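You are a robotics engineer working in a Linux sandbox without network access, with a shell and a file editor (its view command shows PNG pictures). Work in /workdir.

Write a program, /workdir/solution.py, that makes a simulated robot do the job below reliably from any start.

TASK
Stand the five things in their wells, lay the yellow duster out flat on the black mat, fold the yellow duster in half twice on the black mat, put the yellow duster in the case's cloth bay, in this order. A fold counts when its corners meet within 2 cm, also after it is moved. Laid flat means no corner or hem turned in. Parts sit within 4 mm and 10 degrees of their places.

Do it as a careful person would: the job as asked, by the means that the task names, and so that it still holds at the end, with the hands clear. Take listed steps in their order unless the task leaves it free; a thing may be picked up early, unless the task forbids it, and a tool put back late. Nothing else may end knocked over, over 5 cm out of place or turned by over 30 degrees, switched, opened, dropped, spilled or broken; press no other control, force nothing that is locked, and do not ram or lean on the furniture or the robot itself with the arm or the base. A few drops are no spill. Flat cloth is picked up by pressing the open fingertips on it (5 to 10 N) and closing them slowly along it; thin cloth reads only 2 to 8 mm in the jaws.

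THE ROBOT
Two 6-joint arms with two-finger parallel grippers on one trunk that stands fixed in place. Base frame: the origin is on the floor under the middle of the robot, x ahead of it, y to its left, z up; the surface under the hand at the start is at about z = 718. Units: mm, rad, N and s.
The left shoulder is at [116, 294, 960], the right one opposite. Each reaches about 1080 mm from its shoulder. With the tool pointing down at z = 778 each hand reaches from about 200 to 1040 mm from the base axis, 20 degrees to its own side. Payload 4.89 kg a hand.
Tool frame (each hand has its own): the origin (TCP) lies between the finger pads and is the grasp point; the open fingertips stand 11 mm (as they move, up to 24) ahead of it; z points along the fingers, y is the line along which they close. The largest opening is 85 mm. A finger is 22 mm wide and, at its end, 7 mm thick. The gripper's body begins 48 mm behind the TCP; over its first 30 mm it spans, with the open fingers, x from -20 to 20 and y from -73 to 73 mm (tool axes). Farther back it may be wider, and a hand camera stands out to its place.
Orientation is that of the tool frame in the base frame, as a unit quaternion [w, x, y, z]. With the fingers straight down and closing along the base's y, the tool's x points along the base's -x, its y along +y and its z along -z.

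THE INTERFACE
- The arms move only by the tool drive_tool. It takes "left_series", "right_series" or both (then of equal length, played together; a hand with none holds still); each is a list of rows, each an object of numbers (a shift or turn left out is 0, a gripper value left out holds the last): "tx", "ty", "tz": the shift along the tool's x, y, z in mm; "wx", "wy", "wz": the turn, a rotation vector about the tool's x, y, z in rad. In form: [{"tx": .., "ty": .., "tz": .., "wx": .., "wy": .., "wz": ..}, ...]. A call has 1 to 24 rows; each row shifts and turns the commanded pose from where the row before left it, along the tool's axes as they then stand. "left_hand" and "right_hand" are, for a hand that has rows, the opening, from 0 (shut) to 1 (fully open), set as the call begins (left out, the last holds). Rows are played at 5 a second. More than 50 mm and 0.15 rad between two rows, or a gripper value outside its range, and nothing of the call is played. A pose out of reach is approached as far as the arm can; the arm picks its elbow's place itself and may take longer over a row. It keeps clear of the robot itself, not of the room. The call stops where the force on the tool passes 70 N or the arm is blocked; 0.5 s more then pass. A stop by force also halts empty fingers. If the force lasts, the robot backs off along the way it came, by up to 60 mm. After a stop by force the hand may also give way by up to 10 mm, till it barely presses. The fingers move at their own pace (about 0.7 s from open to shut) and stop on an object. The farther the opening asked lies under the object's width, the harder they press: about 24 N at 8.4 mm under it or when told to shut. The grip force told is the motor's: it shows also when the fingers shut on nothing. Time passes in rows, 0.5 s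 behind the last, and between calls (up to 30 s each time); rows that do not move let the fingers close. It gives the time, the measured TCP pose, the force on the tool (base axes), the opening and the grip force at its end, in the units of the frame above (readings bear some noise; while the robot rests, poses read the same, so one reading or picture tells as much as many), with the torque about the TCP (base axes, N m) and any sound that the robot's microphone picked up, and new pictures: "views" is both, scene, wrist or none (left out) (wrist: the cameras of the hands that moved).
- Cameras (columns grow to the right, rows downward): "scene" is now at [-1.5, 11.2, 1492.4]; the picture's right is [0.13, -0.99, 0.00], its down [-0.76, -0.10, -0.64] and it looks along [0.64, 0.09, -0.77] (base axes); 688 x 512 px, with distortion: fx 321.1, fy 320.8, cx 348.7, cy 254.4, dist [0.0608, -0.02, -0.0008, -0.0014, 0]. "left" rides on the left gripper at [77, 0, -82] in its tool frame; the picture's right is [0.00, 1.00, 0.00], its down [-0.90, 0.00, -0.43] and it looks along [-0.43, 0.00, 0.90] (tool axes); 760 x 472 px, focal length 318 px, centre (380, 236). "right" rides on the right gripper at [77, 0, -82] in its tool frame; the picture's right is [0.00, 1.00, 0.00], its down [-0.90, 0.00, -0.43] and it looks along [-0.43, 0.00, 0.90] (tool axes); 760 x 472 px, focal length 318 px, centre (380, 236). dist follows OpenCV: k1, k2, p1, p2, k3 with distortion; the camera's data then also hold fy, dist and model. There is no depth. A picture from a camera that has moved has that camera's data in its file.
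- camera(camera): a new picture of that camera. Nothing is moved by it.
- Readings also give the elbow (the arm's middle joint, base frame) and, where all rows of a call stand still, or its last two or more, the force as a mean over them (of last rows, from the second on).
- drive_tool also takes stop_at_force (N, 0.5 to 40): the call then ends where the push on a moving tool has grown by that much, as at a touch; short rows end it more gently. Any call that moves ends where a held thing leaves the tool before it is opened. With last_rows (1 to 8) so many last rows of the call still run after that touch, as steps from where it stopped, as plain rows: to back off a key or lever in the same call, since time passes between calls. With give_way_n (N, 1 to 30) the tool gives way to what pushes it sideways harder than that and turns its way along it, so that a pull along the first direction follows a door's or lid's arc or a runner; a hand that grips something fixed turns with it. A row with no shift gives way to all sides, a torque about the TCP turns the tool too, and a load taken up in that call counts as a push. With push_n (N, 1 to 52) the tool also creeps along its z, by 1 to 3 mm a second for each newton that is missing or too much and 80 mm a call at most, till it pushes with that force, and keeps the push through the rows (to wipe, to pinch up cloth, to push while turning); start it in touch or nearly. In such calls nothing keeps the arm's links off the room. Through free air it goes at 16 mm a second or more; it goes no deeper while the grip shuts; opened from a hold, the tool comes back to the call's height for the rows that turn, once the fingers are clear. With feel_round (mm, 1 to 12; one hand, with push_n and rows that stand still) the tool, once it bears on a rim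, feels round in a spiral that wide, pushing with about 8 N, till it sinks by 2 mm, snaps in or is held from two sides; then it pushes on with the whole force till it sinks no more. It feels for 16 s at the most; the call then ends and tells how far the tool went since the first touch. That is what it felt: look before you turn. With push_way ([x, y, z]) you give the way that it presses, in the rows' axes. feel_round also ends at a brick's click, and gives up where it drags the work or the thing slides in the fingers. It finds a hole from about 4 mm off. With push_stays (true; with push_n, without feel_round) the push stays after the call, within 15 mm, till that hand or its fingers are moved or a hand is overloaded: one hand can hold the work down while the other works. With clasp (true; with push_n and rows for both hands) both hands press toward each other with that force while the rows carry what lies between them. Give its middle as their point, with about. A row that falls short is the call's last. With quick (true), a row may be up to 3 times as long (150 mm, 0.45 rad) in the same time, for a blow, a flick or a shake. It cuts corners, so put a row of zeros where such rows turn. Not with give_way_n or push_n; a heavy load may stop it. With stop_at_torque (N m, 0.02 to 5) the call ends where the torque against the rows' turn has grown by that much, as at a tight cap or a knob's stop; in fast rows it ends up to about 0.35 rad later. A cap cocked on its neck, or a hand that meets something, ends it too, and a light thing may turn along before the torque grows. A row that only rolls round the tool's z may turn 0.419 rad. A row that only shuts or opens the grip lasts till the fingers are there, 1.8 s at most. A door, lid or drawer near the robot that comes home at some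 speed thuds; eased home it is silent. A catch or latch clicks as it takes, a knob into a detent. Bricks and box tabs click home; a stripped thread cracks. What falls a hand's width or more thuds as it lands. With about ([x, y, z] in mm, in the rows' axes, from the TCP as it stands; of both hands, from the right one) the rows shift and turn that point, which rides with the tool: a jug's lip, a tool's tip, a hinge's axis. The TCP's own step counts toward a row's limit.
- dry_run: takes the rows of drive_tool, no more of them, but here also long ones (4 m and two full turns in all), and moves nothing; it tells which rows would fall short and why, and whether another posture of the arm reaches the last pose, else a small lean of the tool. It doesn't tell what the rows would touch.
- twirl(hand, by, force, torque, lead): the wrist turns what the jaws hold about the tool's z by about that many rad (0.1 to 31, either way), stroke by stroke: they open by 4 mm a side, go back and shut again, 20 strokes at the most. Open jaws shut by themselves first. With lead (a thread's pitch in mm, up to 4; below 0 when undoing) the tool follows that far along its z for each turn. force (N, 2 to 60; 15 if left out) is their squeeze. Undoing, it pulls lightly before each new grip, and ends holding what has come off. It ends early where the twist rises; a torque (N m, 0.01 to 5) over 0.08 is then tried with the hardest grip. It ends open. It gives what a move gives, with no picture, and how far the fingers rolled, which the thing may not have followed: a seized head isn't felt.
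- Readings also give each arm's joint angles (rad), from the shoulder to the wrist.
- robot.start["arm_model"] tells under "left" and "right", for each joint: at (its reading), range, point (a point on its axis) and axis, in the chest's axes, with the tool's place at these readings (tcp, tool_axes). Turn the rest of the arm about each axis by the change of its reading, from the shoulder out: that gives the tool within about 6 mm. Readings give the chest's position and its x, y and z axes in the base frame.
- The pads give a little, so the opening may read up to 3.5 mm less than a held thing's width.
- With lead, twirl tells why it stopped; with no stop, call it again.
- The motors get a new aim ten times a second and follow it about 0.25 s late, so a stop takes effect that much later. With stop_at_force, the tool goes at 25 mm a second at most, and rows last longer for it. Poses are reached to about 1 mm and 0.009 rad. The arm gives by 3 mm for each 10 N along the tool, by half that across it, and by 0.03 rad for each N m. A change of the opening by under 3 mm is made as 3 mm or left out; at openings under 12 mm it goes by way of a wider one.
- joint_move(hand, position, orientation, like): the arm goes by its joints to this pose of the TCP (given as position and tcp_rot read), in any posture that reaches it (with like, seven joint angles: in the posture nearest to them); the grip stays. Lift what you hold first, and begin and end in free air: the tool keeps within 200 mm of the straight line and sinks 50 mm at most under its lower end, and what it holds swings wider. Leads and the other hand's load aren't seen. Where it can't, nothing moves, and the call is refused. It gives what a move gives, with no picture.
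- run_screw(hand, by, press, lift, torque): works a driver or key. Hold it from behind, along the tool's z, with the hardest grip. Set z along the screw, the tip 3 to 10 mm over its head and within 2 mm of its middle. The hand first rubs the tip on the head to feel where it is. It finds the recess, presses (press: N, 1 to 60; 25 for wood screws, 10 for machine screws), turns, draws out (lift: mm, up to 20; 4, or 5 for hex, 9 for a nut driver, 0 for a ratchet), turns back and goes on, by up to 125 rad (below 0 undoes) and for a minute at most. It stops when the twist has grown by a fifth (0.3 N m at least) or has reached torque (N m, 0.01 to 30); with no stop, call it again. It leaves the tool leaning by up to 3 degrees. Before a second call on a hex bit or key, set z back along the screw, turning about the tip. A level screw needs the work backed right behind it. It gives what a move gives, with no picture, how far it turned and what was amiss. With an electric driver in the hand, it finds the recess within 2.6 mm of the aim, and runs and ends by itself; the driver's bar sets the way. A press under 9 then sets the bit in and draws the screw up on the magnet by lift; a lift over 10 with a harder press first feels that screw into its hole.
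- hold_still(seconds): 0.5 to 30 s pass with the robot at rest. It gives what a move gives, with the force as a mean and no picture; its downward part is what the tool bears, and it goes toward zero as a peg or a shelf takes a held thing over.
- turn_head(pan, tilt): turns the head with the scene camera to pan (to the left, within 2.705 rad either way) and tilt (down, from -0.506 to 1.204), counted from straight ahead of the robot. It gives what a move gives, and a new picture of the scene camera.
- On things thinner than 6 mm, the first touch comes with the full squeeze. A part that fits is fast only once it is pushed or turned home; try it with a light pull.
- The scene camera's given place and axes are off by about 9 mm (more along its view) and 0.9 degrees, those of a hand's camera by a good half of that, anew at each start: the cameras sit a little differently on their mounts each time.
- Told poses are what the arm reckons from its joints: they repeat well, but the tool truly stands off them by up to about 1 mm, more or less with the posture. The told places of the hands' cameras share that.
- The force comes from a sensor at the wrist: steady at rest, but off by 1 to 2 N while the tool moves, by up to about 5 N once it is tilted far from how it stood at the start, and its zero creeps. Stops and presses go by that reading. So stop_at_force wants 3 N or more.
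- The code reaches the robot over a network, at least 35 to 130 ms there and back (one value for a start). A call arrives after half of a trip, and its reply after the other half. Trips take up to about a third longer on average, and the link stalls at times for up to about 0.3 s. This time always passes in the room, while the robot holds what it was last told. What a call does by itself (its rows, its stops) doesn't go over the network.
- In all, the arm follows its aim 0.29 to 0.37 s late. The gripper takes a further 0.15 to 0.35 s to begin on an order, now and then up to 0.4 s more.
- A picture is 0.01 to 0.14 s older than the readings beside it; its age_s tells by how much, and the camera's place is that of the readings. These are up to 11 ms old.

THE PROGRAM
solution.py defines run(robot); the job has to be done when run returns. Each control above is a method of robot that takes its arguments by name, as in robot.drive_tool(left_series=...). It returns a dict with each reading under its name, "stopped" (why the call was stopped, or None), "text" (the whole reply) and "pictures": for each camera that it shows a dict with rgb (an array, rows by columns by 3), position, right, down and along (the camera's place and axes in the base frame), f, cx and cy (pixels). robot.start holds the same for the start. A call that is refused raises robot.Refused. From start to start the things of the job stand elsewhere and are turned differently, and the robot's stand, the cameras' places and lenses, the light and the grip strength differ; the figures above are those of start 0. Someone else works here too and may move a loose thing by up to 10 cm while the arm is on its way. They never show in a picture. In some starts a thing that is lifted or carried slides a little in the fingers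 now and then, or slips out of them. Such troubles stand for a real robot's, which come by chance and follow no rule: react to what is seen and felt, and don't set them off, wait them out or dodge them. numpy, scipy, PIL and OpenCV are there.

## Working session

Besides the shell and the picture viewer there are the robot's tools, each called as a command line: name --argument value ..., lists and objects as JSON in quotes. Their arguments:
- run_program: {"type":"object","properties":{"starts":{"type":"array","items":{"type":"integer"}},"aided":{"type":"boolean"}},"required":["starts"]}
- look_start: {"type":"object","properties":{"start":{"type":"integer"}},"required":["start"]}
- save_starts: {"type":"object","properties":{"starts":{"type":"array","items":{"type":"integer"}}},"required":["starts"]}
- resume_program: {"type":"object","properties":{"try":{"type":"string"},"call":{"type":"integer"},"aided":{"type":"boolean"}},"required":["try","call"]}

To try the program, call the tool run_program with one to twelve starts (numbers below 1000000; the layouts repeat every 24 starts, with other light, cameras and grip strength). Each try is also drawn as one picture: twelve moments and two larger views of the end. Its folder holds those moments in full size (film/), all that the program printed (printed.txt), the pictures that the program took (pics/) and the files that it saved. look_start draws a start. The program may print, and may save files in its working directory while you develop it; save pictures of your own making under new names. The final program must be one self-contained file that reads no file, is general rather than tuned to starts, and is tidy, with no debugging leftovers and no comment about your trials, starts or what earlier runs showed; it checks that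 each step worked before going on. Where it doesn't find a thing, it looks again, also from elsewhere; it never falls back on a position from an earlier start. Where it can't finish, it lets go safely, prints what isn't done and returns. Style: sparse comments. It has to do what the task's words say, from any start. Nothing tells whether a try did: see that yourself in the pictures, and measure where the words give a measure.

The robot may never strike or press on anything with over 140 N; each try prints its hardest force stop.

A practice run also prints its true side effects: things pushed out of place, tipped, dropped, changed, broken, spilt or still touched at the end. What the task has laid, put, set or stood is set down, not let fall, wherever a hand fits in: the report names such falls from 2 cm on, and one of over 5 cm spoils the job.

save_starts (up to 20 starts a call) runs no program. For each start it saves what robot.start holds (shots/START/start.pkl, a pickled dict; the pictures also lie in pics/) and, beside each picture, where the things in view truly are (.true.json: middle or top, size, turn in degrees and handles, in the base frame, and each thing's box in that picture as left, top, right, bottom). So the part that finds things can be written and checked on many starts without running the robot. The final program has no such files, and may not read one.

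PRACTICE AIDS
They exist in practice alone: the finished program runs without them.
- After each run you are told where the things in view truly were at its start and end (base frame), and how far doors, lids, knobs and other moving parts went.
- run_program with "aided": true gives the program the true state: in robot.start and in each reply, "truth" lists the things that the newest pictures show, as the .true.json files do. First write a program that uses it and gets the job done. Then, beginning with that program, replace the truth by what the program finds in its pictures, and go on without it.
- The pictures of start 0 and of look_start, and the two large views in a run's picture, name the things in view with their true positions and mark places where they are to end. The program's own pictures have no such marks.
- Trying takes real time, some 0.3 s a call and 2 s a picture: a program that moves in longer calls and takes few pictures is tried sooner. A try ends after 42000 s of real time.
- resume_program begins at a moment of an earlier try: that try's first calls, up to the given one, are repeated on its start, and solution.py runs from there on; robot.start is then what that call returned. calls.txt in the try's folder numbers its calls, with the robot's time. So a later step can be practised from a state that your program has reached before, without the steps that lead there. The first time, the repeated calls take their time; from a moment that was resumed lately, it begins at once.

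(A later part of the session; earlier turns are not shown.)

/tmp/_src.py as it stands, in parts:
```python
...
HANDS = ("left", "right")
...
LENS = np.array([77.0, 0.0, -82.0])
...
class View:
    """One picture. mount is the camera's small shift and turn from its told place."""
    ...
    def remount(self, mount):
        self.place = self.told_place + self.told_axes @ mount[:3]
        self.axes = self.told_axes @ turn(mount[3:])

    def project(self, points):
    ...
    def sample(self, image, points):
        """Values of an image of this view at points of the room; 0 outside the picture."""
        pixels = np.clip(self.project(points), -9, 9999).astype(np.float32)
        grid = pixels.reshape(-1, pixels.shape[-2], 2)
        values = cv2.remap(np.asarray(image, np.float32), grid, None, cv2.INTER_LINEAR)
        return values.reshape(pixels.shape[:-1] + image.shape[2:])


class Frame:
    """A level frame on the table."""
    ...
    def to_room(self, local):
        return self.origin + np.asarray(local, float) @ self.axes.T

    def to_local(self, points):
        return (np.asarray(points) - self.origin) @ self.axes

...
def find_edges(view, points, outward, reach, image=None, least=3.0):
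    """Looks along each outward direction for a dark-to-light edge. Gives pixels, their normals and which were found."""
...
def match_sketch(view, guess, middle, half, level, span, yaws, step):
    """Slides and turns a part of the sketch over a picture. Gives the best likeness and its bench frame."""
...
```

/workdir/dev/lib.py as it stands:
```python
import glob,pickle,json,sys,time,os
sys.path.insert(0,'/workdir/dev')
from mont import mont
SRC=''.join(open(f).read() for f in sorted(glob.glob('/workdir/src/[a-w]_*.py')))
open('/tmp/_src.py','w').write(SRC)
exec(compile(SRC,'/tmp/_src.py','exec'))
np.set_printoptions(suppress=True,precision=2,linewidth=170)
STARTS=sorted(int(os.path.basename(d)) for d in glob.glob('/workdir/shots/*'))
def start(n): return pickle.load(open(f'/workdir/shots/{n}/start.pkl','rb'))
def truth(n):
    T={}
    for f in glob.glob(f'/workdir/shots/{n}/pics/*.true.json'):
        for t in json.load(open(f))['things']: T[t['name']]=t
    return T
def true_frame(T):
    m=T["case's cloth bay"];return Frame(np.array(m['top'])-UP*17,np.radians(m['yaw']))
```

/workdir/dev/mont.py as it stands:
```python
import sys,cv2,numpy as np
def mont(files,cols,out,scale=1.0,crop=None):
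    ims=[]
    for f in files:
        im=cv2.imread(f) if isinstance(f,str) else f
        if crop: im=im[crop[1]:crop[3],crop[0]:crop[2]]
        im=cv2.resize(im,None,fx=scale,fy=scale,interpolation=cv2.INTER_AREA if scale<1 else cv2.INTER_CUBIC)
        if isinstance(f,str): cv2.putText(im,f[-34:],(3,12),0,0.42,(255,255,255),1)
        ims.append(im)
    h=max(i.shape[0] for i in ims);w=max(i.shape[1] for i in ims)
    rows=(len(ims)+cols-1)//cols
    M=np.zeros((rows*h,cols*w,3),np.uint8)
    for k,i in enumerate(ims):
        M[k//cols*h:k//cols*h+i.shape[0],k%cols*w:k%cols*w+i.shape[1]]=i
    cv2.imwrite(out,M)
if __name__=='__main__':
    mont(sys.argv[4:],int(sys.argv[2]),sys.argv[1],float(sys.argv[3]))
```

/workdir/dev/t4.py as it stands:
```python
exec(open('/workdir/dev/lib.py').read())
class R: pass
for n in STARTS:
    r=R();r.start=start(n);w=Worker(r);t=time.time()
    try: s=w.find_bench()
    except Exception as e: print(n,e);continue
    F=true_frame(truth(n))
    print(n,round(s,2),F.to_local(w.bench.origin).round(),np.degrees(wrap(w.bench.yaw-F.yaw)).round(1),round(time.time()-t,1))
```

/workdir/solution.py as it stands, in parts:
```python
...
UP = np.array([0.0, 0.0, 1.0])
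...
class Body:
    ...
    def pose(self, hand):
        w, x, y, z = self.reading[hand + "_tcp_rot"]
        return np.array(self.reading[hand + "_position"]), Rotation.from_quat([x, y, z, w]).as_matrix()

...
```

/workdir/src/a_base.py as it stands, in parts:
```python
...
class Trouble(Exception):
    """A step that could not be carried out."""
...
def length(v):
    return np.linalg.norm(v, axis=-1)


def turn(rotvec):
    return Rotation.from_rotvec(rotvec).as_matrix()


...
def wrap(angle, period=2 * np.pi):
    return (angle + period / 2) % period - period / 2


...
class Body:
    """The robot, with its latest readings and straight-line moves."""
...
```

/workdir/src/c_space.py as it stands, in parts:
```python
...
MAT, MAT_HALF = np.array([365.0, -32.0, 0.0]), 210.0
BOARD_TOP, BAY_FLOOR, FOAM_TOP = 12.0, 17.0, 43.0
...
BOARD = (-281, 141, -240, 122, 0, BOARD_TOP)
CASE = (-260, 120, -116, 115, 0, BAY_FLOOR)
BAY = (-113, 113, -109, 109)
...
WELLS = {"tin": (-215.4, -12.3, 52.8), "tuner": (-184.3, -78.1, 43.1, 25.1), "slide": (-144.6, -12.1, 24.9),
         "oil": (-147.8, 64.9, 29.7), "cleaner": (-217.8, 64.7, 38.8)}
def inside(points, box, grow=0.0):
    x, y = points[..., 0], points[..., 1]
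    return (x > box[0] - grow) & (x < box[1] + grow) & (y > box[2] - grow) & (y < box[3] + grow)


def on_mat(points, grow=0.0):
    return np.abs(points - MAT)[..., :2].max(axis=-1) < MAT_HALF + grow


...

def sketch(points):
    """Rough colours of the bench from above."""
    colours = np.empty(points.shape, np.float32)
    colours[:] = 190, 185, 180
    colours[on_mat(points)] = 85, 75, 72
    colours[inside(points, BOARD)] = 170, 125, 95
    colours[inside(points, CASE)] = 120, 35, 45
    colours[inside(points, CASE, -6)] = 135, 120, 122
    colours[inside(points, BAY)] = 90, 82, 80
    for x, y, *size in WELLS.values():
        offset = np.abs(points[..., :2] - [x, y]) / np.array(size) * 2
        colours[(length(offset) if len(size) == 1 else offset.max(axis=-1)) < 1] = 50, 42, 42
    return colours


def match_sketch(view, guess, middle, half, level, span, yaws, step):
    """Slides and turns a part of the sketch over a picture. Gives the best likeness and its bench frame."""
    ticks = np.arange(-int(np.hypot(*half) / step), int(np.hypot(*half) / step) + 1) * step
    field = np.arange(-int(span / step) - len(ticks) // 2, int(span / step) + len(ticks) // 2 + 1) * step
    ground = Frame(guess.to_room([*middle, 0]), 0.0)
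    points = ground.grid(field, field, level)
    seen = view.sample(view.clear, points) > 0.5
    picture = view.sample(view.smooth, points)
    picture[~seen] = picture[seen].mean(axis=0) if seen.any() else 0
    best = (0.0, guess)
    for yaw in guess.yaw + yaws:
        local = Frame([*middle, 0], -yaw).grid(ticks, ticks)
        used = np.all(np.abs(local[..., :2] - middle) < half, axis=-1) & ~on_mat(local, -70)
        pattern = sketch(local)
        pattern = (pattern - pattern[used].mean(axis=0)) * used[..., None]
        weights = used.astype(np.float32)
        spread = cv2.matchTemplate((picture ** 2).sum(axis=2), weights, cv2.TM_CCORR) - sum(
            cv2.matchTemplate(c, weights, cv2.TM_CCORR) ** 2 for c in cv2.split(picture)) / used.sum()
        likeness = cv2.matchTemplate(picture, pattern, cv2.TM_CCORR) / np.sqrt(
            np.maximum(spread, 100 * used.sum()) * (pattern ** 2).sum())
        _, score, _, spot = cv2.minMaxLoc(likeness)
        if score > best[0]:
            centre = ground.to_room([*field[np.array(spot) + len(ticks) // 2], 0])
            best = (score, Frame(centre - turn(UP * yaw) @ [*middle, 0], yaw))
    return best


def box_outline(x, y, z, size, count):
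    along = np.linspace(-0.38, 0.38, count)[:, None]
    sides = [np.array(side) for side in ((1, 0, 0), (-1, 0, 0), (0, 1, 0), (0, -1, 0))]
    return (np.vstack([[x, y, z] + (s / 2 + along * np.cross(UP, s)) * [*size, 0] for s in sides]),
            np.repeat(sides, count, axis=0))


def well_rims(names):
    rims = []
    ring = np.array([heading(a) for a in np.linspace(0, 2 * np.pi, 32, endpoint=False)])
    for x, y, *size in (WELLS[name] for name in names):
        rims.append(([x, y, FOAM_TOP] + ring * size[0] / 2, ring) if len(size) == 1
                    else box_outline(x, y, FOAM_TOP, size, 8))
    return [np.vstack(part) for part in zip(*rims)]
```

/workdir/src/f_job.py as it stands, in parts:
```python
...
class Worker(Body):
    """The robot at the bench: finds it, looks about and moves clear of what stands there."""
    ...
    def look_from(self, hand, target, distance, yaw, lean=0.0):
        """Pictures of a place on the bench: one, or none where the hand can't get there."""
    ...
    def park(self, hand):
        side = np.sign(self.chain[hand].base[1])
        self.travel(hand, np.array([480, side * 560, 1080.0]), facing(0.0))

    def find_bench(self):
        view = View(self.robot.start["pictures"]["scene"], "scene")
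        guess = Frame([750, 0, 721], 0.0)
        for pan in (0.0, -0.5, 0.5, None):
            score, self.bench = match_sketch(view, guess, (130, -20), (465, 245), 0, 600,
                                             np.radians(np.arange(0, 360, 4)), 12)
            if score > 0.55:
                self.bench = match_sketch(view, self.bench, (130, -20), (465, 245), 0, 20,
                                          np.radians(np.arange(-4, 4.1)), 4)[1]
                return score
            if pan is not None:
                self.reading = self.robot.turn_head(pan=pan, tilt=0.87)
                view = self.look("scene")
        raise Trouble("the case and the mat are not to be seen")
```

```bash
cd /workdir && python3 - <<'EOF'
import re
s=open('src/c_space.py').read()
a=s.index('def sketch(');b=s.index('def match_sketch')
s=s[:a]+'''def sketch(points, slant, level):
    """Rough colours of the bench, seen along slant at points that lie at the given level."""
    table, foam = (points + slant / slant[2] * (z - level) for z in (0, FOAM_TOP))
    colours = np.empty(points.shape, np.float32)
    colours[:] = 180, 175, 170
    colours[on_mat(table)] = 85, 75, 72
    colours[inside(table, BOARD)] = 170, 125, 95
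    colours[inside(foam, CASE) | inside((foam + 2 * table) / 3, CASE)] = 120, 50, 50
    colours[inside(foam, CASE, -6)] = 135, 120, 122
    colours[inside(foam, BAY)] = 90, 82, 80
    for x, y, *size in WELLS.values():
        offset = np.abs(foam[..., :2] - [x, y]) / np.array(size) * 2
        colours[(length(offset) if len(size) == 1 else offset.max(axis=-1)) < 1] = 50
    return colours


'''+s[b:]
s=s.replace("pattern = sketch(local)","pattern = sketch(local, (view.place - guess.origin) @ turn(UP * yaw), level)")
s=s.replace("picture = view.sample(view.smooth, points)","picture = np.clip(view.sample(view.smooth, points), 50, 180)")
open('src/c_space.py','w').write(s)
EOF
python3 dev/t4.py
```

```text
0 0.73 [-8.  7.  3.] -1.0 1.0
1 0.73 [-2. 31. -1.] 0.0 0.9
2 0.71 [-12.   1.   4.] 0.0 0.9
3 0.68 [13. 22. -7.] -1.0 0.9
4 0.61 [-31.   6.  -6.] 0.0 0.9
5 0.73 [ -0. -20.   5.] -1.0 0.9
6 0.73 [-14.  -7.   0.] 0.0 0.9
7 0.75 [-10.  12.  -5.] -1.0 0.9
8 0.67 [-10.   1.   4.] 0.0 0.9
9 0.7 [-8. -5. -1.] 0.0 0.9
10 0.71 [-11.  18.  -3.] 0.0 0.9
11 0.7 [ -2. -21.   8.] 1.0 0.9
12 0.73 [-8. 14. -1.] -1.0 0.9
13 0.74 [-6. 10.  7.] 0.0 0.9
14 0.74 [-2. -2. -6.] 0.0 0.9
15 0.73 [  5. -18.  -6.] -1.0 0.9
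16 0.77 [  8. -23.   1.] 1.0 0.9
17 0.69 [ 9. -9. -1.] 2.0 0.9
18 0.69 [-13. -14.  -6.] 0.0 0.9
19 0.7 [  2. -14.   4.] 1.0 0.9
20 0.61 [-3. 33. -6.] -1.0 0.9
21 0.62 [-23.  21.   0.] 0.0 0.9
22 0.79 [25. 13. -1.] -1.0 1.0
23 0.59 [ 1. -7.  5.] 0.0 0.9
24 0.67 [ 22. -11.   3.] 0.0 0.9
25 0.69 [ 6.  6. -9.] -2.0 1.0
35 0.66 [3. 1. 6.] -1.0 1.0
43 0.71 [30. -3.  6.] 0.0 0.9
44 0.75 [  1. -16.   9.] 0.0 1.0
47 0.63 [-5. -6. -7.] 0.0 1.0
48 0.67 [ 4. 21. -6.] 0.0 0.9
49 0.7 [ 1.  5. -3.] -1.0 0.9
59 0.7 [-8. -7.  6.] 0.0 0.9
67 0.75 [-0. -9.  0.] 0.0 0.9
68 0.66 [ -7. -13.   1.] 0.0 0.9
71 0.64 [  4. -35.   8.] 0.0 0.9
92 0.72 [22. -2. -1.] 0.0 0.9
116 0.66 [ 15. -20.   9.] 0.0 0.9
1000 0.73 [ 4. -2. -3.] 0.0 0.9
1001 0.75 [12. -8.  9.] 0.0 0.9
1002 0.72 [ 13. -24.  -1.] 1.0 0.9
1003 0.61 [-37.  -1.  -7.] 0.0 0.9
1004 0.73 [ 5. -6. 10.] -1.0 0.9
1005 0.74 [ 30. -29.   1.] 0.0 0.9
1006 0.71 [-1.  2. -6.] 0.0 0.9
1007 0.61 [-19.  -2.   8.] 0.0 0.9
1008 0.67 [ 29. -28.  -1.] 1.0 0.9
1009 0.75 [-8.  5. -8.] -1.0 0.9
```

```bash
cd /workdir && sed -i 's/if score > 0.55:/if score > 0.52:/' src/f_job.py && cat > src/x_exp8.py <<'EOF'
import pickle,time
class Rec:
    def __init__(s,r): s.r=r;s.log=[]
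    def __getattr__(s,k): return getattr(s.r,k)
    def camera(s,**k):
        r=s.r.camera(**k);s.log.append(r);return r
def run(robot):
    t=time.time();robot=Rec(robot)
    w=Worker(robot);w.find_bench()
    for a in ((MAT,430,np.pi),(MAT,380,np.pi/2),(MAT,330,np.pi*.75,-0.4)): w.look_from('right',*a)
    w.park('right')
    v,=w.look_from('left',(-60,-110,30),400,np.pi/2)
    s,w.bench=match_sketch(v,w.bench,(-70,0),(215,140),FOAM_TOP,70,np.radians(np.arange(-5,5.1)),3);print(s,w.bench.origin,np.degrees(w.bench.yaw))
    for a in (((-130,-100,30),290,0.2),((-185,-5,43),200,np.pi/2+0.8),((-70,-150,30),300,np.pi),((20,-160,30),300,np.pi/2,-0.3),(MAT,430,np.pi/2)):
        w.look_from('left',*a);print(w.bench.to_local(w.pose('left')[0]).round(),w.reading['stopped'])
    print(w.reading['time_s'],time.time()-t,time.strftime('%X'))
    pickle.dump(robot.log,open('log.pkl','wb'))
EOF
cat src/[a-w]_*.py src/x_exp8.py > solution.py
```

```text
(no output)
```

run_program --starts '[1,10,11,14]' --aided true

```text
start 1: the program ran to its end; ended at 41 s after 28 calls; force stops 0; side effects: none; picture: runs/018_start1/film.png
truly, at the start (base frame, mm): brass slide middle [921.0, 581.0, 752.0], turned 139.0 degrees; fret paste tin middle [671.0, 387.0, 749.0], turned -62.0 degrees; pocket tuner middle [992.0, 571.0, 757.0], turned -122.0 degrees; gloss cleaner bottle middle [768.0, 341.0, 777.0], turned -168.0 degrees; string oil bottle middle [937.0, 476.0, 768.0], turned 126.0 degrees; yellow duster middle [596.0, 69.0, 739.0], its own corners [[538.0, 1.0, 723.0], [576.0, 108.0, 725.0], [702.0, 145.0, 723.0], [600.0, -1.0, 723.0]], 30% lying open; black mat top [602.0, 47.0, 722.0], turned 39.0 degrees; case's cloth bay top [908.0, 249.0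, 739.0], turned -141.0 degrees; coiled lead middle [841.0, -261.0, 1282.0], turned -141.0 degrees; coiled lead middle [833.0, -395.0, 1132.0], turned -51.0 degrees
truly, at the end (base frame, mm): brass slide middle [921.0, 581.0, 752.0], turned 139.0 degrees; fret paste tin middle [671.0, 387.0, 749.0], turned -62.0 degrees; pocket tuner middle [992.0, 571.0, 757.0], turned -122.0 degrees; gloss cleaner bottle middle [768.0, 341.0, 777.0], turned -168.0 degrees; string oil bottle middle [937.0, 476.0, 768.0], turned 126.0 degrees; yellow duster middle [596.0, 69.0, 739.0], its own corners [[538.0, 1.0, 723.0], [576.0, 108.0, 725.0], [702.0, 145.0, 723.0], [600.0, -1.0, 723.0]], 30% lying open; black mat top [602.0, 47.0, 722.0], turned 39.0 degrees; case's cloth bay top [908.0, 249.0, 739.0], turned -141.0 degrees; coiled lead middle [833.0, -395.0, 1132.0], turned -51.0 degrees
0.6529400843133996 [911.61538281 250.26873161 721.        ] 219.00000000000003
[-147. -115.  220.] None
[-164.  -23.  144.] None
[ -37. -149.  227.] None
[  20. -131.  228.] None
[ 365. -111.  320.] None
40.5 37.01099491119385 00:28:39

start 10: the program ran to its end; ended at 42 s after 28 calls; force stops 0; side effects: none; picture: runs/018_start10/film.png
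truly, at the start (base frame, mm): brass slide middle [834.0, 573.0, 736.0], turned 44.0 degrees; fret paste tin middle [882.0, 501.0, 756.0], turned 38.0 degrees; pocket tuner middle [697.0, 338.0, 759.0], turned 93.0 degrees; gloss cleaner bottle middle [796.0, 436.0, 779.0], turned 2.0 degrees; string oil bottle middle [789.0, 506.0, 758.0], turned 136.0 degrees; yellow duster middle [594.0, -8.0, 740.0], its own corners [[532.0, -71.0, 725.0], [583.0, 14.0, 725.0], [712.0, 58.0, 725.0], [588.0, -93.0, 725.0]], 28% lying open; black mat top [599.0, 9.0, 724.0], turned 44.0 degrees; case's cloth bay top [883.0, 241.0, 741.0], turned -136.0 degrees; coiled lead middle [868.0, -273.0, 1284.0], turned -136.0 degrees; coiled lead middle [874.0, -407.0, 1134.0], turned -46.0 degrees
truly, at the end (base frame, mm): brass slide middle [834.0, 573.0, 736.0], turned 44.0 degrees; fret paste tin middle [882.0, 501.0, 756.0], turned 38.0 degrees; pocket tuner middle [697.0, 338.0, 759.0], turned 93.0 degrees; gloss cleaner bottle middle [796.0, 436.0, 779.0], turned 2.0 degrees; string oil bottle middle [789.0, 506.0, 758.0], turned 136.0 degrees; yellow duster middle [594.0, -8.0, 740.0], its own corners [[532.0, -71.0, 725.0], [583.0, 14.0, 725.0], [712.0, 58.0, 725.0], [588.0, -93.0, 725.0]], 28% lying open; black mat top [599.0, 9.0, 724.0], turned 44.0 degrees; case's cloth bay top [883.0, 241.0, 741.0], turned -136.0 degrees; coiled lead middle [874.0, -407.0, 1134.0], turned -46.0 degrees
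0.6601490704392489 [895.26365279 241.0474034  721.        ] 225.0
[-156. -106.  218.] None
[-172.  -20.  146.] None
[ -38. -150.  227.] None
[  21. -131.  228.] None
[ 365. -111.  320.] None
42.0 37.64675283432007 00:28:40

start 11: the program ran to its end; ended at 40 s after 28 calls; force stops 0; side effects: none; picture: runs/018_start11/film.png
truly, at the start (base frame, mm): brass slide middle [801.0, 341.0, 743.0], turned 139.0 degrees; fret paste tin middle [794.0, 245.0, 745.0], turned -162.0 degrees; pocket tuner middle [627.0, 123.0, 748.0], turned -37.0 degrees; gloss cleaner bottle middle [745.0, 301.0, 755.0], turned -143.0 degrees; string oil bottle middle [866.0, 424.0, 739.0], turned 9.0 degrees; yellow duster middle [637.0, -133.0, 729.0], its own corners [[562.0, -153.0, 713.0], [644.0, -126.0, 719.0], [787.0, -113.0, 713.0], [596.0, -231.0, 713.0]], 32% lying open; black mat top [572.0, -159.0, 713.0], turned 42.0 degrees; case's cloth bay top [865.0, 61.0, 730.0], turned -138.0 degrees; care case job board middle [878.0, 151.0, 719.0], turned -138.0 degrees; coiled lead middle [830.0, -452.0, 1273.0], turned -138.0 degrees
truly, at the end (base frame, mm): brass slide middle [801.0, 341.0, 743.0], turned 139.0 degrees; fret paste tin middle [794.0, 245.0, 745.0], turned -162.0 degrees; pocket tuner middle [627.0, 123.0, 748.0], turned -37.0 degrees; gloss cleaner bottle middle [745.0, 301.0, 755.0], turned -143.0 degrees; string oil bottle middle [866.0, 424.0, 739.0], turned 9.0 degrees; yellow duster middle [637.0, -133.0, 729.0], its own corners [[562.0, -153.0, 713.0], [644.0, -126.0, 719.0], [787.0, -113.0, 713.0], [596.0, -231.0, 713.0]], 32% lying open; black mat top [572.0, -159.0, 713.0], turned 42.0 degrees; case's cloth bay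 top [865.0, 61.0, 730.0], turned -138.0 degrees; coiled lead middle [830.0, -586.0, 1123.0], turned -48.0 degrees; coiled lead middle [830.0, -452.0, 1273.0], turned -138.0 degrees
0.5912323118456765 [853.28759651  77.7774653  721.        ] 220.00000000000003
[-158. -105.  217.] None
[-172.  -21.  146.] None
[ -39. -150.  228.] None
[  20. -132.  227.] None
[ 365. -109.  320.] None
40.2 37.257678270339966 00:28:39

start 14: the program ran to its end; ended at 41 s after 28 calls; force stops 0; side effects: none; picture: runs/018_start14/film.png
truly, at the start (base frame, mm): brass slide middle [685.0, 492.0, 757.0], turned 50.0 degrees; fret paste tin middle [902.0, 676.0, 754.0], turned -24.0 degrees; pocket tuner middle [708.0, 426.0, 762.0], turned -50.0 degrees; gloss cleaner bottle middle [602.0, 275.0, 746.0], turned -42.0 degrees; string oil bottle middle [596.0, 395.0, 761.0], turned -109.0 degrees; yellow duster middle [556.0, 22.0, 745.0], its own corners [[504.0, -52.0, 728.0], [566.0, -3.0, 740.0], [670.0, 103.0, 728.0], [574.0, -70.0, 728.0]], 30% lying open; black mat top [593.0, 56.0, 727.0], turned 48.0 degrees; case's cloth bay top [862.0, 305.0, 744.0], turned -132.0 degrees; coiled lead middle [894.0, -343.0, 1137.0], turned -42.0 degrees; coiled lead middle [880.0, -209.0, 1287.0], turned -132.0 degrees
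truly, at the end (base frame, mm): brass slide middle [685.0, 492.0, 757.0], turned 50.0 degrees; fret paste tin middle [902.0, 676.0, 754.0], turned -24.0 degrees; pocket tuner middle [708.0, 426.0, 762.0], turned -50.0 degrees; gloss cleaner bottle middle [602.0, 275.0, 746.0], turned -42.0 degrees; string oil bottle middle [596.0, 395.0, 761.0], turned -109.0 degrees; yellow duster middle [556.0, 22.0, 745.0], its own corners [[504.0, -52.0, 728.0], [566.0, -3.0, 740.0], [670.0, 103.0, 728.0], [574.0, -70.0, 728.0]], 30% lying open; black mat top [593.0, 56.0, 727.0], turned 48.0 degrees; case's cloth bay top [862.0, 305.0, 744.0], turned -132.0 degrees
0.6105288301976739 [851.94913258 311.05159385 721.        ] 227.00000000000003
[-157. -105.  219.] None
[-182.   -8.  147.] None
[ -39. -150.  227.] None
[  20. -132.  228.] None
[ 365. -111.  320.] None
41.3 37.97311305999756 00:28:40
```

```bash
cd /workdir && python3 dev/mont.py dev/m1.png 3 0.85 runs/018_start10/pics/0{0[1-9],[1-9]?}_*.png $(ls runs/018_start11/pics/0[1-9]?_left.png | head -5) $(ls runs/018_start14/pics/0[1-9]?_left.png | head -1)
```

```text
(no output)
```

View /workdir/dev/m1.png

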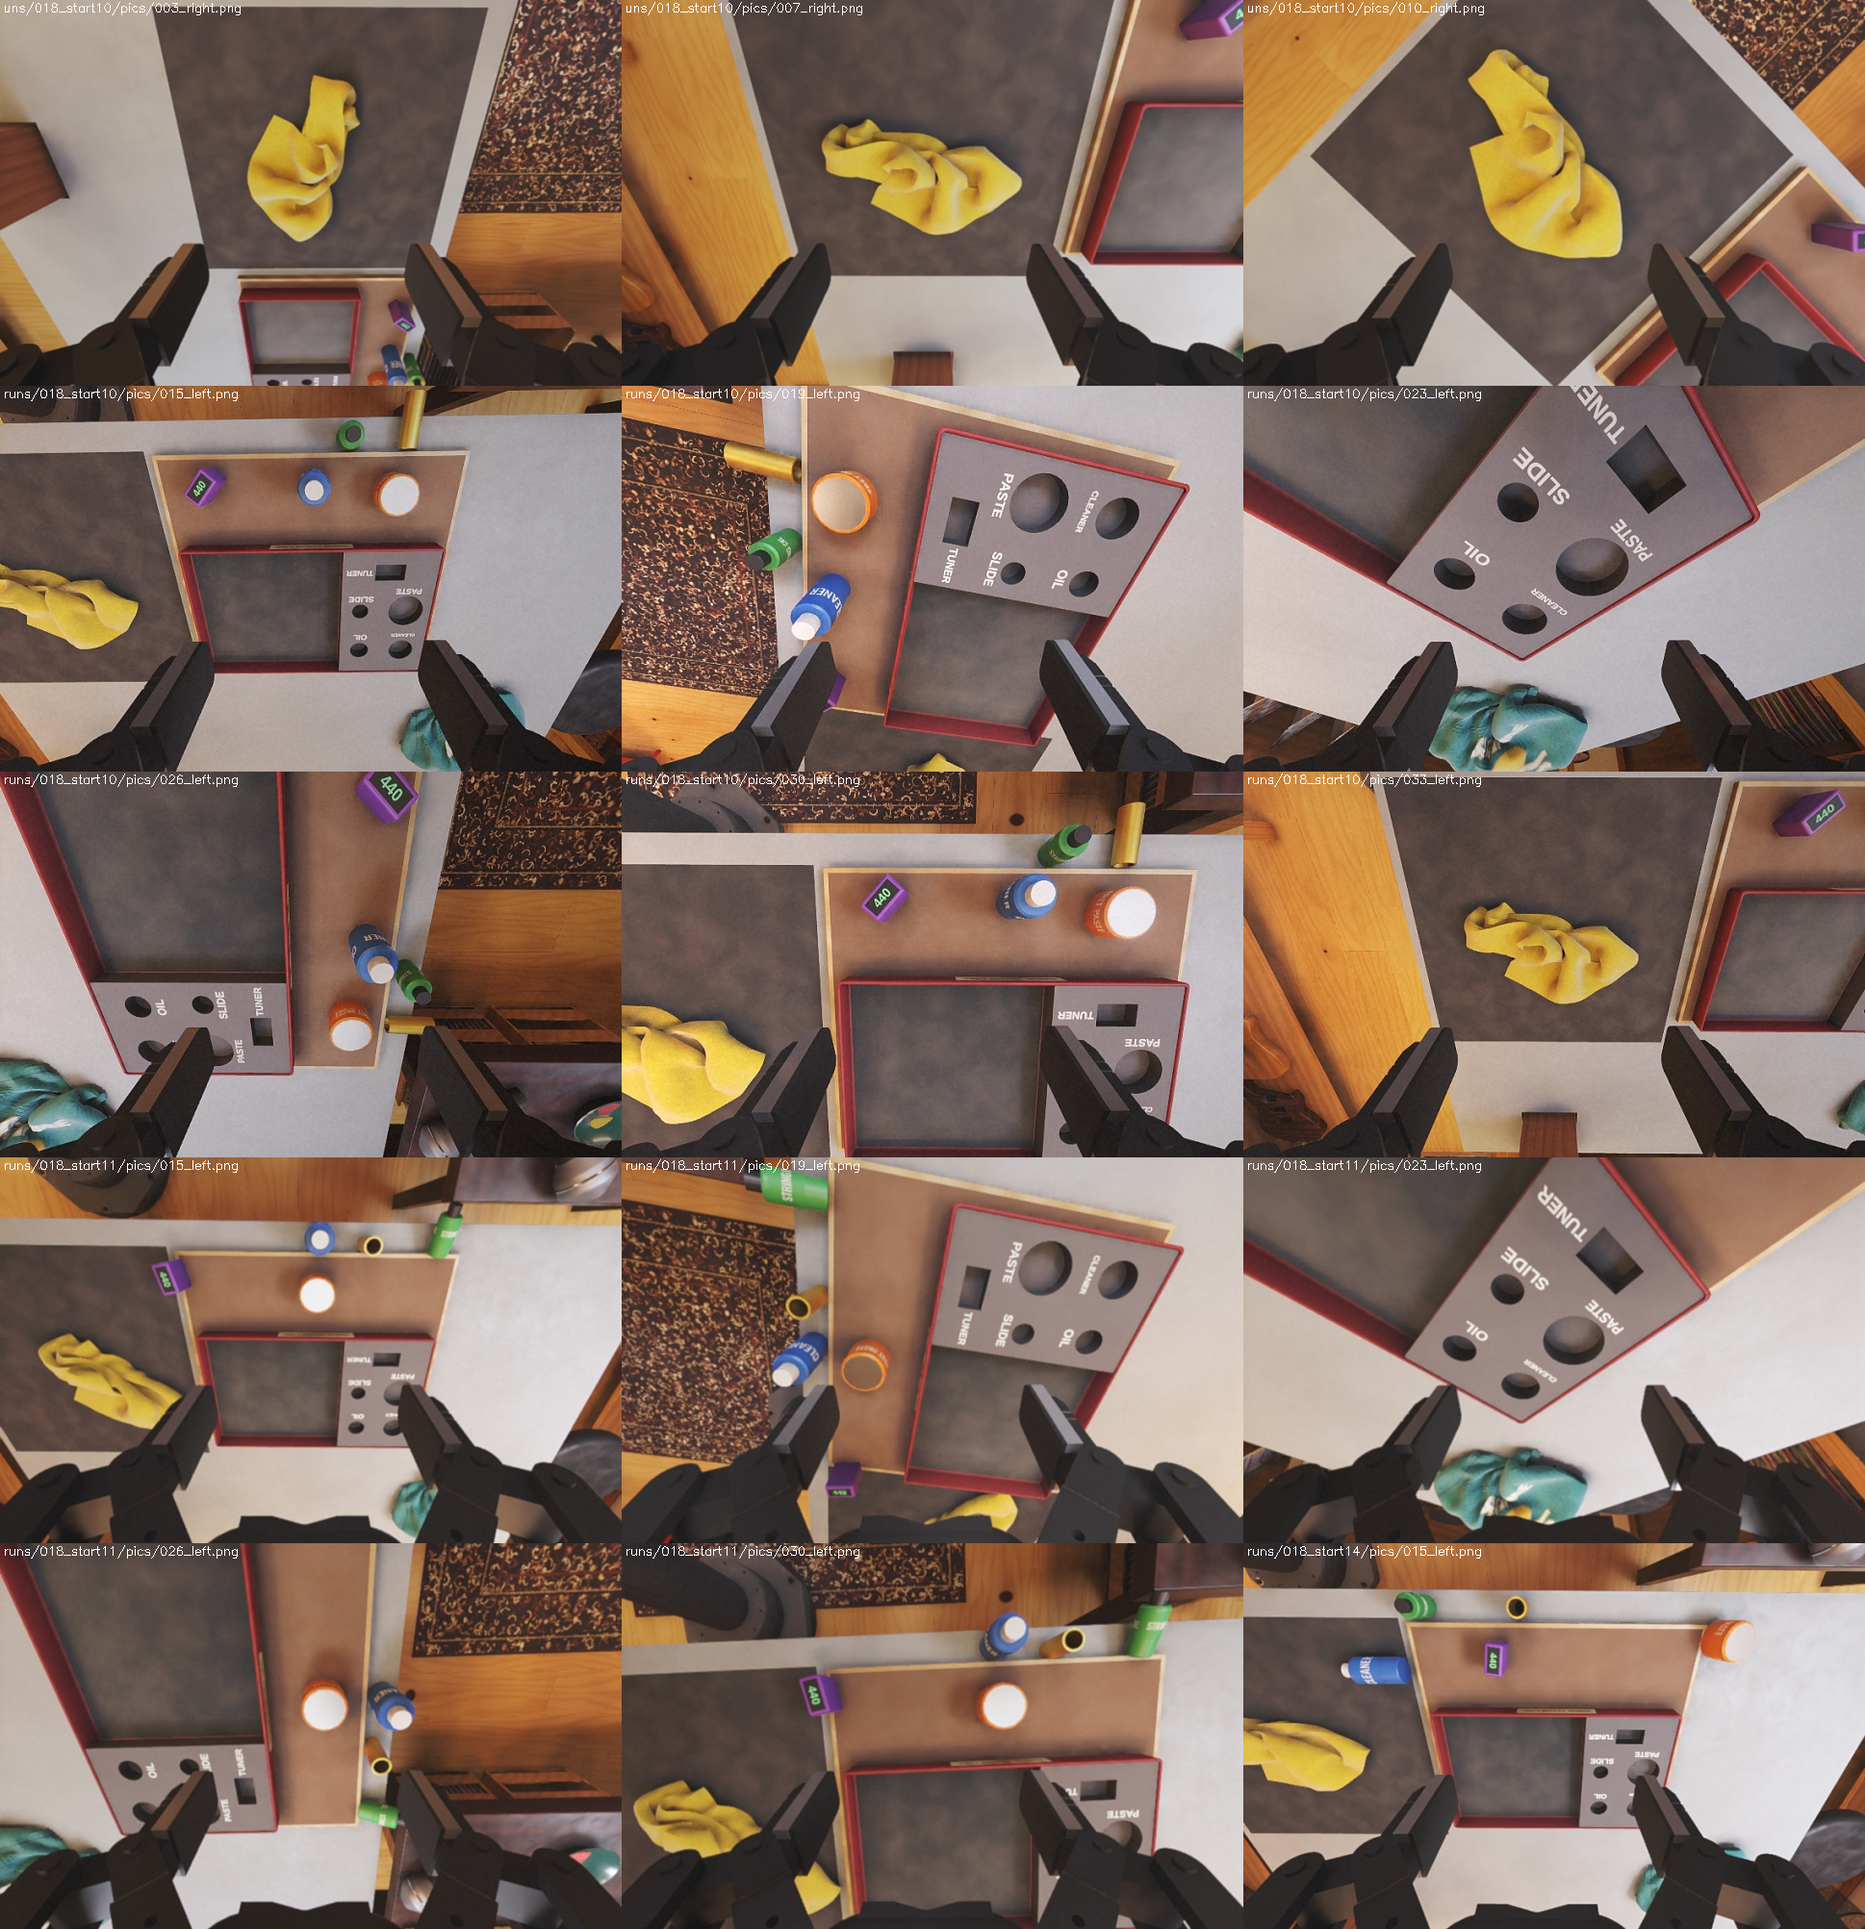

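```bash
cd /workdir && cat > dev/t3.py <<'EOF'
exec(open('/workdir/dev/lib.py').read())
class R: pass
for n in STARTS:
    r=R();r.start=s=start(n);b=Body(r);o=[]
    for h in HANDS:
        p,Rm=b.pose(h);c=s['pictures'][h]
        o+=[((np.array(c['position'])-p)@Rm).round(),np.array(c['along'])@Rm,(np.array(c['right'])@Rm)[1].round(2),c['rgb'].shape[:2],round(c['f']),c.get('dist')] if h=='left' else [((np.array(c['position'])-p)@Rm).round(),round(c['f'])]
    print(n,*o,round(s['pictures']['scene']['f']))
EOF
python3 dev/t3.py
```

```text
0 [ 78.   1. -81.] [-0.43 -0.    0.9 ] 1.0 (472, 760) 318 None [ 77.   0. -82.] 318 321
1 [ 77.   0. -81.] [-0.43  0.    0.9 ] 1.0 (472, 760) 318 None [ 77.  -0. -82.] 318 262
2 [ 77.   0. -81.] [-0.43 -0.    0.9 ] 1.0 (472, 760) 318 None [ 77.  -0. -82.] 318 319
3 [ 77.   1. -81.] [-0.43  0.    0.9 ] 1.0 (472, 760) 318 None [ 77.   0. -82.] 318 335
4 [ 78.   0. -81.] [-0.43 -0.    0.9 ] 1.0 (472, 760) 318 None [ 77.   0. -82.] 318 305
5 [ 77.   1. -81.] [-0.43  0.    0.9 ] 1.0 (472, 760) 318 None [ 77.  -0. -82.] 318 343
6 [ 77.   1. -81.] [-0.43 -0.    0.9 ] 1.0 (472, 760) 318 None [ 77.   0. -82.] 318 292
7 [ 77.   0. -81.] [-0.43  0.    0.9 ] 1.0 (472, 760) 318 None [ 77.   0. -82.] 318 273
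8 [ 78.   0. -81.] [-0.43  0.    0.9 ] 1.0 (472, 760) 318 None [ 77.   0. -82.] 318 285
9 [ 78.   0. -81.] [-0.43  0.    0.9 ] 1.0 (472, 760) 318 None [ 77.  -0. -82.] 318 283
10 [ 78.   1. -81.] [-0.43  0.    0.9 ] 1.0 (472, 760) 318 None [ 77.  -0. -82.] 318 268
11 [ 77.   0. -81.] [-0.43  0.    0.9 ] 1.0 (472, 760) 318 None [ 77.   0. -82.] 318 265
12 [ 78.   1. -81.] [-0.43  0.    0.9 ] 1.0 (472, 760) 318 None [ 77.   0. -82.] 318 336
13 [ 78.   0. -81.] [-0.43  0.    0.9 ] 1.0 (472, 760) 318 None [ 77.   0. -82.] 318 259
14 [ 78.   1. -81.] [-0.43  0.    0.9 ] 1.0 (472, 760) 318 None [ 77.   0. -82.] 318 282
15 [ 77.   0. -81.] [-0.43 -0.    0.9 ] 1.0 (472, 760) 318 None [ 77.   0. -82.] 318 299
16 [ 78.   1. -81.] [-0.43  0.    0.9 ] 1.0 (472, 760) 318 None [ 77.   0. -82.] 318 286
17 [ 77.   0. -81.] [-0.43  0.    0.9 ] 1.0 (472, 760) 318 None [ 77.   0. -82.] 318 269
18 [ 78.   0. -81.] [-0.43  0.    0.9 ] 1.0 (472, 760) 318 None [ 77.   0. -82.] 318 335
19 [ 78.   0. -81.] [-0.43 -0.    0.9 ] 1.0 (472, 760) 318 None [ 77.  -0. -82.] 318 263
20 [ 77.   1. -81.] [-0.43  0.    0.9 ] 1.0 (472, 760) 318 None [ 77.   0. -82.] 318 282
21 [ 77.   1. -81.] [-0.43 -0.    0.9 ] 1.0 (472, 760) 318 None [ 77.   0. -82.] 318 320
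22 [ 77.   0. -81.] [-0.43 -0.    0.9 ] 1.0 (472, 760) 318 None [ 77.   0. -82.] 318 267
23 [ 77.   1. -81.] [-0.43 -0.    0.9 ] 1.0 (472, 760) 318 None [ 77.   0. -82.] 318 309
24 [ 78.   1. -81.] [-0.43  0.    0.9 ] 1.0 (472, 760) 318 None [ 77.  -0. -82.] 318 295
25 [ 78.   1. -81.] [-0.43  0.    0.9 ] 1.0 (472, 760) 318 None [ 77.   0. -82.] 318 304
35 [ 77.   1. -81.] [-0.43  0.    0.9 ] 1.0 (472, 760) 318 None [ 77.   0. -82.] 318 298
43 [ 77.   1. -81.] [-0.43 -0.    0.9 ] 1.0 (472, 760) 318 None [ 77.   0. -82.] 318 292
44 [ 77.   1. -81.] [-0.43  0.    0.9 ] 1.0 (472, 760) 318 None [ 77.   0. -82.] 318 276
47 [ 77.   0. -81.] [-0.43 -0.    0.9 ] 1.0 (472, 760) 318 None [ 77.   0. -82.] 318 280
48 [ 78.   1. -81.] [-0.43  0.    0.9 ] 1.0 (472, 760) 318 None [ 77.   0. -82.] 318 291
49 [ 78.   1. -81.] [-0.43 -0.    0.9 ] 1.0 (472, 760) 318 None [ 77.  -0. -82.] 318 308
59 [ 78.   1. -81.] [-0.43 -0.    0.9 ] 1.0 (472, 760) 318 None [ 77.   0. -82.] 318 325
67 [ 77.   1. -81.] [-0.43 -0.    0.9 ] 1.0 (472, 760) 318 None [ 77.   0. -82.] 318 268
68 [ 77.   0. -81.] [-0.43 -0.    0.9 ] 1.0 (472, 760) 318 None [ 77.  -0. -82.] 318 278
71 [ 77.   0. -81.] [-0.43  0.    0.9 ] 1.0 (472, 760) 318 None [ 77.   0. -82.] 318 293
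92 [ 77.   1. -81.] [-0.43  0.    0.9 ] 1.0 (472, 760) 318 None [ 77.   0. -82.] 318 291
116 [ 77.   1. -81.] [-0.43  0.    0.9 ] 1.0 (472, 760) 318 None [ 77.   0. -82.] 318 296
1000 [ 77.   0. -81.] [-0.43 -0.    0.9 ] 1.0 (472, 760) 318 None [ 77.   0. -82.] 318 326
1001 [ 78.   0. -81.] [-0.43 -0.    0.9 ] 1.0 (472, 760) 318 None [ 77.   0. -82.] 318 342
1002 [ 77.   0. -81.] [-0.43  0.    0.9 ] 1.0 (472, 760) 318 None [ 77.   0. -82.] 318 288
1003 [ 77.   1. -80.] [-0.43  0.    0.9 ] 1.0 (472, 760) 318 None [ 77.   0. -82.] 318 332
1004 [ 78.   1. -81.] [-0.43 -0.    0.9 ] 1.0 (472, 760) 318 None [ 77.   0. -82.] 318 318
1005 [ 78.   0. -81.] [-0.43  0.    0.9 ] 1.0 (472, 760) 318 None [ 77.   0. -82.] 318 320
1006 [ 78.   0. -81.] [-0.43 -0.    0.9 ] 1.0 (472, 760) 318 None [ 77.  -0. -82.] 318 322
1007 [ 77.   1. -81.] [-0.43  0.    0.9 ] 1.0 (472, 760) 318 None [ 77.   0. -80.] 318 310
1008 [ 77.   1. -81.] [-0.43  0.    0.9 ] 1.0 (472, 760) 318 None [ 77.   0. -82.] 318 330
1009 [ 78.   1. -81.] [-0.43 -0.    0.9 ] 1.0 (472, 760) 318 None [ 77.   0. -82.] 318 260
```

```bash
cd /workdir && cat >> src/c_space.py <<'EOF'


def calibrate(sightings, bench, fixed=False):
    """Fits a camera's mount, and the bench frame unless it is fixed, to the rims of the wells and of the mat.

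    sightings pairs each view with where the bench roughly seems to be in it, and the middle of what it shows.
    """
    scale = np.array([1, 1, 1, 1e-3, 1e-3, 1e-3])
    marks, outward = (np.vstack(part) for part in zip(well_rims(WELLS), box_outline(*MAT, [2 * MAT_HALF] * 2, 14)))

    def applied(x):
        for view, _, _ in sightings:
            view.remount(x[:6] * scale)
        return bench if fixed else Frame(bench.origin + x[6:9], bench.yaw + x[9] * 1e-3)

    def rough_errors(x):
        frame = applied(x)
        return np.concatenate([(view.project(frame.to_room(points)) - pixels).ravel()
                               for view, points, pixels in rough] + [x / 8 * ([1] * 6 + [0.1] * 4)])

    def edge_errors(x):
        points = applied(x).to_room(marks)
        return np.concatenate([np.sum((view.project(points) - pixels) * normals, axis=1)[found]
                               for view, pixels, normals, found in edges] + [x / 20])

    x = np.zeros(10)
    applied(x)
    rough = [(view, points, view.project(seeming.to_room(points))) for view, seeming, middle in sightings
             for points in [box_outline(*middle, (200, 200), 2)[0]]]
    x = optimize.least_squares(rough_errors, x, loss="soft_l1", f_scale=2).x
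    for reach in (6, 3, 2):
        frame = applied(x)
        edges = [(view, *find_edges(view, frame.to_room(marks), outward @ frame.axes.T, reach))
                 for view, _, _ in sightings]
        fit = optimize.least_squares(edge_errors, x, loss="cauchy", f_scale=reach / 4)
        x = fit.x
    if np.sum(np.abs(fit.fun) < 1) < 25 * len(sightings):
        raise Trouble("the pictures of the bench don't agree")
    return x[:6] * scale, applied(x)
EOF
cat >> dev/lib.py <<'EOF'
def logs(pat):
    for d in sorted(glob.glob('/workdir/runs/'+pat),key=lambda d:int(d.split('start')[1])):
        if not os.path.exists(d+'/log.pkl'): continue
        L=pickle.load(open(d+'/log.pkl','rb'));T={}
        for r in L:
            for t in r.get('truth',[]): T[t['name']]=t
        yield d,[View(p,c) for r in L for c,p in r['pictures'].items()],T
def survey(V,n):
    class R: pass
    r=R();r.start=start(n);w=Worker(r);w.find_bench();F=w.bench
    L=[v for v in V if v.camera=='left'];Rr=[v for v in V if v.camera=='right']
    s,F=match_sketch(L[0],F,(-70,0),(215,140),FOAM_TOP,70,np.radians(np.arange(-5,5.1)),3);S=[];sc=[s]
    for v in L[:4]:
        s,f=match_sketch(v,F,(-170,0),(110,135),FOAM_TOP,40,np.radians(np.arange(-3,3.1)),2);sc.append(s);S.append((v,f,(-170,0,FOAM_TOP)))
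    def mm(v):
        s,f=match_sketch(v,F,MAT[:2],(235,235),0,40,np.radians(np.arange(-3,3.1)),3);sc.append(s);return (v,f,MAT)
    S.append(mm(L[5]))
    m,F=calibrate(S,F)
    for v in L: v.remount(m)
    m2,_=calibrate([mm(v) for v in Rr],F,True)
    return m,m2,F,np.array(sc)
EOF
cat > dev/t5.py <<'EOF'
exec(open('/workdir/dev/lib.py').read())
k=np.array([1,1,1,57.3,57.3,57.3])
for d,V,T in logs(sys.argv[1]):
    t=time.time();n=int(d.split('start')[1]);m,m2,F,sc=survey(V,n);G=true_frame(T)
    pickle.dump((m,m2,F.origin,F.yaw),open(d+'/cal.pkl','wb'))
    print(n,sc.min().round(2),(m*k).round(1),(m2*k).round(1),G.to_local(F.origin).round(1),np.degrees(wrap(F.yaw-G.yaw)).round(1),F.to_local(T['black mat']['top']).round(1),round(time.time()-t,1))
    if len(sys.argv)>2:
      for v in V:
        o=[]
        for P,N in (well_rims(WELLS),box_outline(*MAT,[420,420],14)):
            P=F.to_room(P);px,nn,f=find_edges(v,P,N@F.axes.T,2);r=((v.project(P)-px)*nn).sum(1)[f]
            if f.sum()>8:o+=[f.sum(),np.linalg.lstsq(np.c_[nn[f],np.ones(f.sum())],r)[0],r.std().round(2)]
        print('   ',*o)
EOF
python3 dev/t5.py '018*' v
```

```text
1 0.51 [-1.  -1.   4.2 -0.1  0.2  0. ] [ 1.3  3.4  6.5 -0.1 -0.  -0.2] [-0.2 -1.2  0.2] -0.5 [365.4 -31.1  -0.2] 2.5
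    30 [0.28 0.36 0.32] 0.22 48 [-0.19 -0.25  0.02] 0.27
    34 [ 0.59  0.79 -0.44] 0.6
    36 [-0.34  0.35 -0.  ] 0.41
    114 [-0.14  0.15  0.07] 0.19 23 [ 0.66  0.05 -0.08] 0.35
    160 [-0.    0.03 -0.06] 0.21
    160 [ 0.11  0.01 -0.16] 0.21
    63 [-0.22 -0.16 -0.06] 0.28
    28 [-0.46 -0.3   0.03] 0.42 16 [ 1.41e+12 -1.46e+12 -1.47e+12] 0.25
    14 [ 0.38 -0.26  0.18] 0.17 48 [ 0.08 -0.18  0.01] 0.23
10 0.51 [-2.2  0.8  6.5  0.1 -0.3  0.5] [ 1.4  1.8  2.4 -0.1  0.3 -0.2] [ 0.5 -1.   3.4] 0.2 [364.8 -31.   -3.4] 2.5
    36 [0.21 0.28 0.35] 0.2 49 [-0.03  0.26 -0.1 ] 0.23
    34 [-0.07  0.45 -0.04] 0.22
    38 [-0.4  -0.96  0.02] 0.77
    111 [-0.02  0.03 -0.01] 0.15 19 [ 0.87 -0.13 -0.12] 0.47
    160 [-0.04  0.03 -0.23] 0.16
    160 [ 0.05  0.08 -0.24] 0.35
    64 [-0.33 -0.05 -0.07] 0.34
    38 [ 0.67 -1.64 -0.1 ] 1.2 16 [-3.12e+12  3.28e+12  3.30e+12] 0.31
    48 [ 0.5  -0.12 -0.14] 0.41
11 0.35 [ 1.4  6.1 -2.7 -0.  -0.1  0.1] [ 2.2 -4.  -6.6 -0.3 -0.1  0.5] [-1.4 -0.1 -2. ] -0.0 [366.4 -32.3   2. ] 2.4
    66 [0.05 0.06 0.28] 0.12 47 [-0.52 -0.02 -0.01] 0.39
    46 [ 0.42 -1.38  0.32] 1.1
    41 [ 0.01  0.18 -0.02] 0.3
    113 [-0.08  0.08  0.22] 0.17 20 [0.75 0.04 0.05] 0.42
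    160 [0.   0.04 0.07] 0.18 9 [2.44e+11 2.75e+11 2.44e+11] 0.22
    160 [0.05 0.02 0.02] 0.17
    84 [-0.05  0.01  0.12] 0.15
    22 [-0.01  0.73  0.17] 0.54 15 [ 7.69e+11 -8.91e+11 -8.57e+11] 0.84
    37 [-0.17 -0.12  0.3 ] 0.18 47 [ 0.28 -0.11  0.02] 0.25
14 0.46 [ 3.8  1.5 -4.6 -0.7  0.  -0.2] [-1.3 -2.  -3.8  0.5  0.3  0.4] [-0.5 -0.4 -3.8] -0.1 [365.6 -32.1   3.8] 2.4
    47 [ 0.44 -0.82  0.34] 0.75
    32 [-0.25 -0.25  0.02] 0.52
    38 [0.1  0.57 0.19] 0.48
    121 [-0.    0.02  0.09] 0.19 21 [ 0.43 -0.11  0.17] 0.27
    160 [ 0.    0.03 -0.07] 0.15
    160 [ 0.01  0.02 -0.09] 0.19
    64 [-0.06 -0.01  0.03] 0.13
    26 [-0.15  0.99  0.02] 0.72 16 [-3.98e+11  4.34e+11  4.30e+11] 1.05
    23 [ 0.08 -0.04  0.17] 0.12 46 [ 0.18 -0.03 -0.05] 0.24
```

```bash
cd /workdir && cat > dev/t6.py <<'EOF'
exec(open('/workdir/dev/lib.py').read())
ims=[]
for d,V,T in logs('018*'):
    m,m2,o,y=pickle.load(open(d+'/cal.pkl','rb'));v=V[5];v.remount(m)
    A=np.array([[0,1,0],[-.9,0,-.43],[-.43,0,.9]]).T;A/=length(A.T)
    Rm=v.told_axes@A.T;p=v.told_place-Rm@LENS
    im=cv2.resize(np.uint8(255*(v.rgb[250:472,170:590,::-1]/255)**.6),None,fx=2,fy=2,interpolation=cv2.INTER_CUBIC)
    for s in (-1,1):
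        for x in(-11,11):
            for yy in (42.5,49.5):
                for z in (11,-8,-26):
                    u=(v.project(p+Rm@[x,s*yy,z])+.5-[170,250])*2-.5;cv2.circle(im,tuple(np.int32(u.round())),1,(0,0,255),-1)
    ims.append(im)
mont(ims,2,'/workdir/dev/m1.png')
s=start(0);print(s['pictures']['right']['along'],s['pictures']['right']['position'],s['right_position'],s['right_tcp_rot'])
EOF
python3 dev/t6.py
```

```text
[ 0.43 -0.   -0.9 ] [ 480.4  -58.5 1157.6] [557.6, -58.7, 1075.4] [0.0, 0.0, 1.0, 0.001]
```

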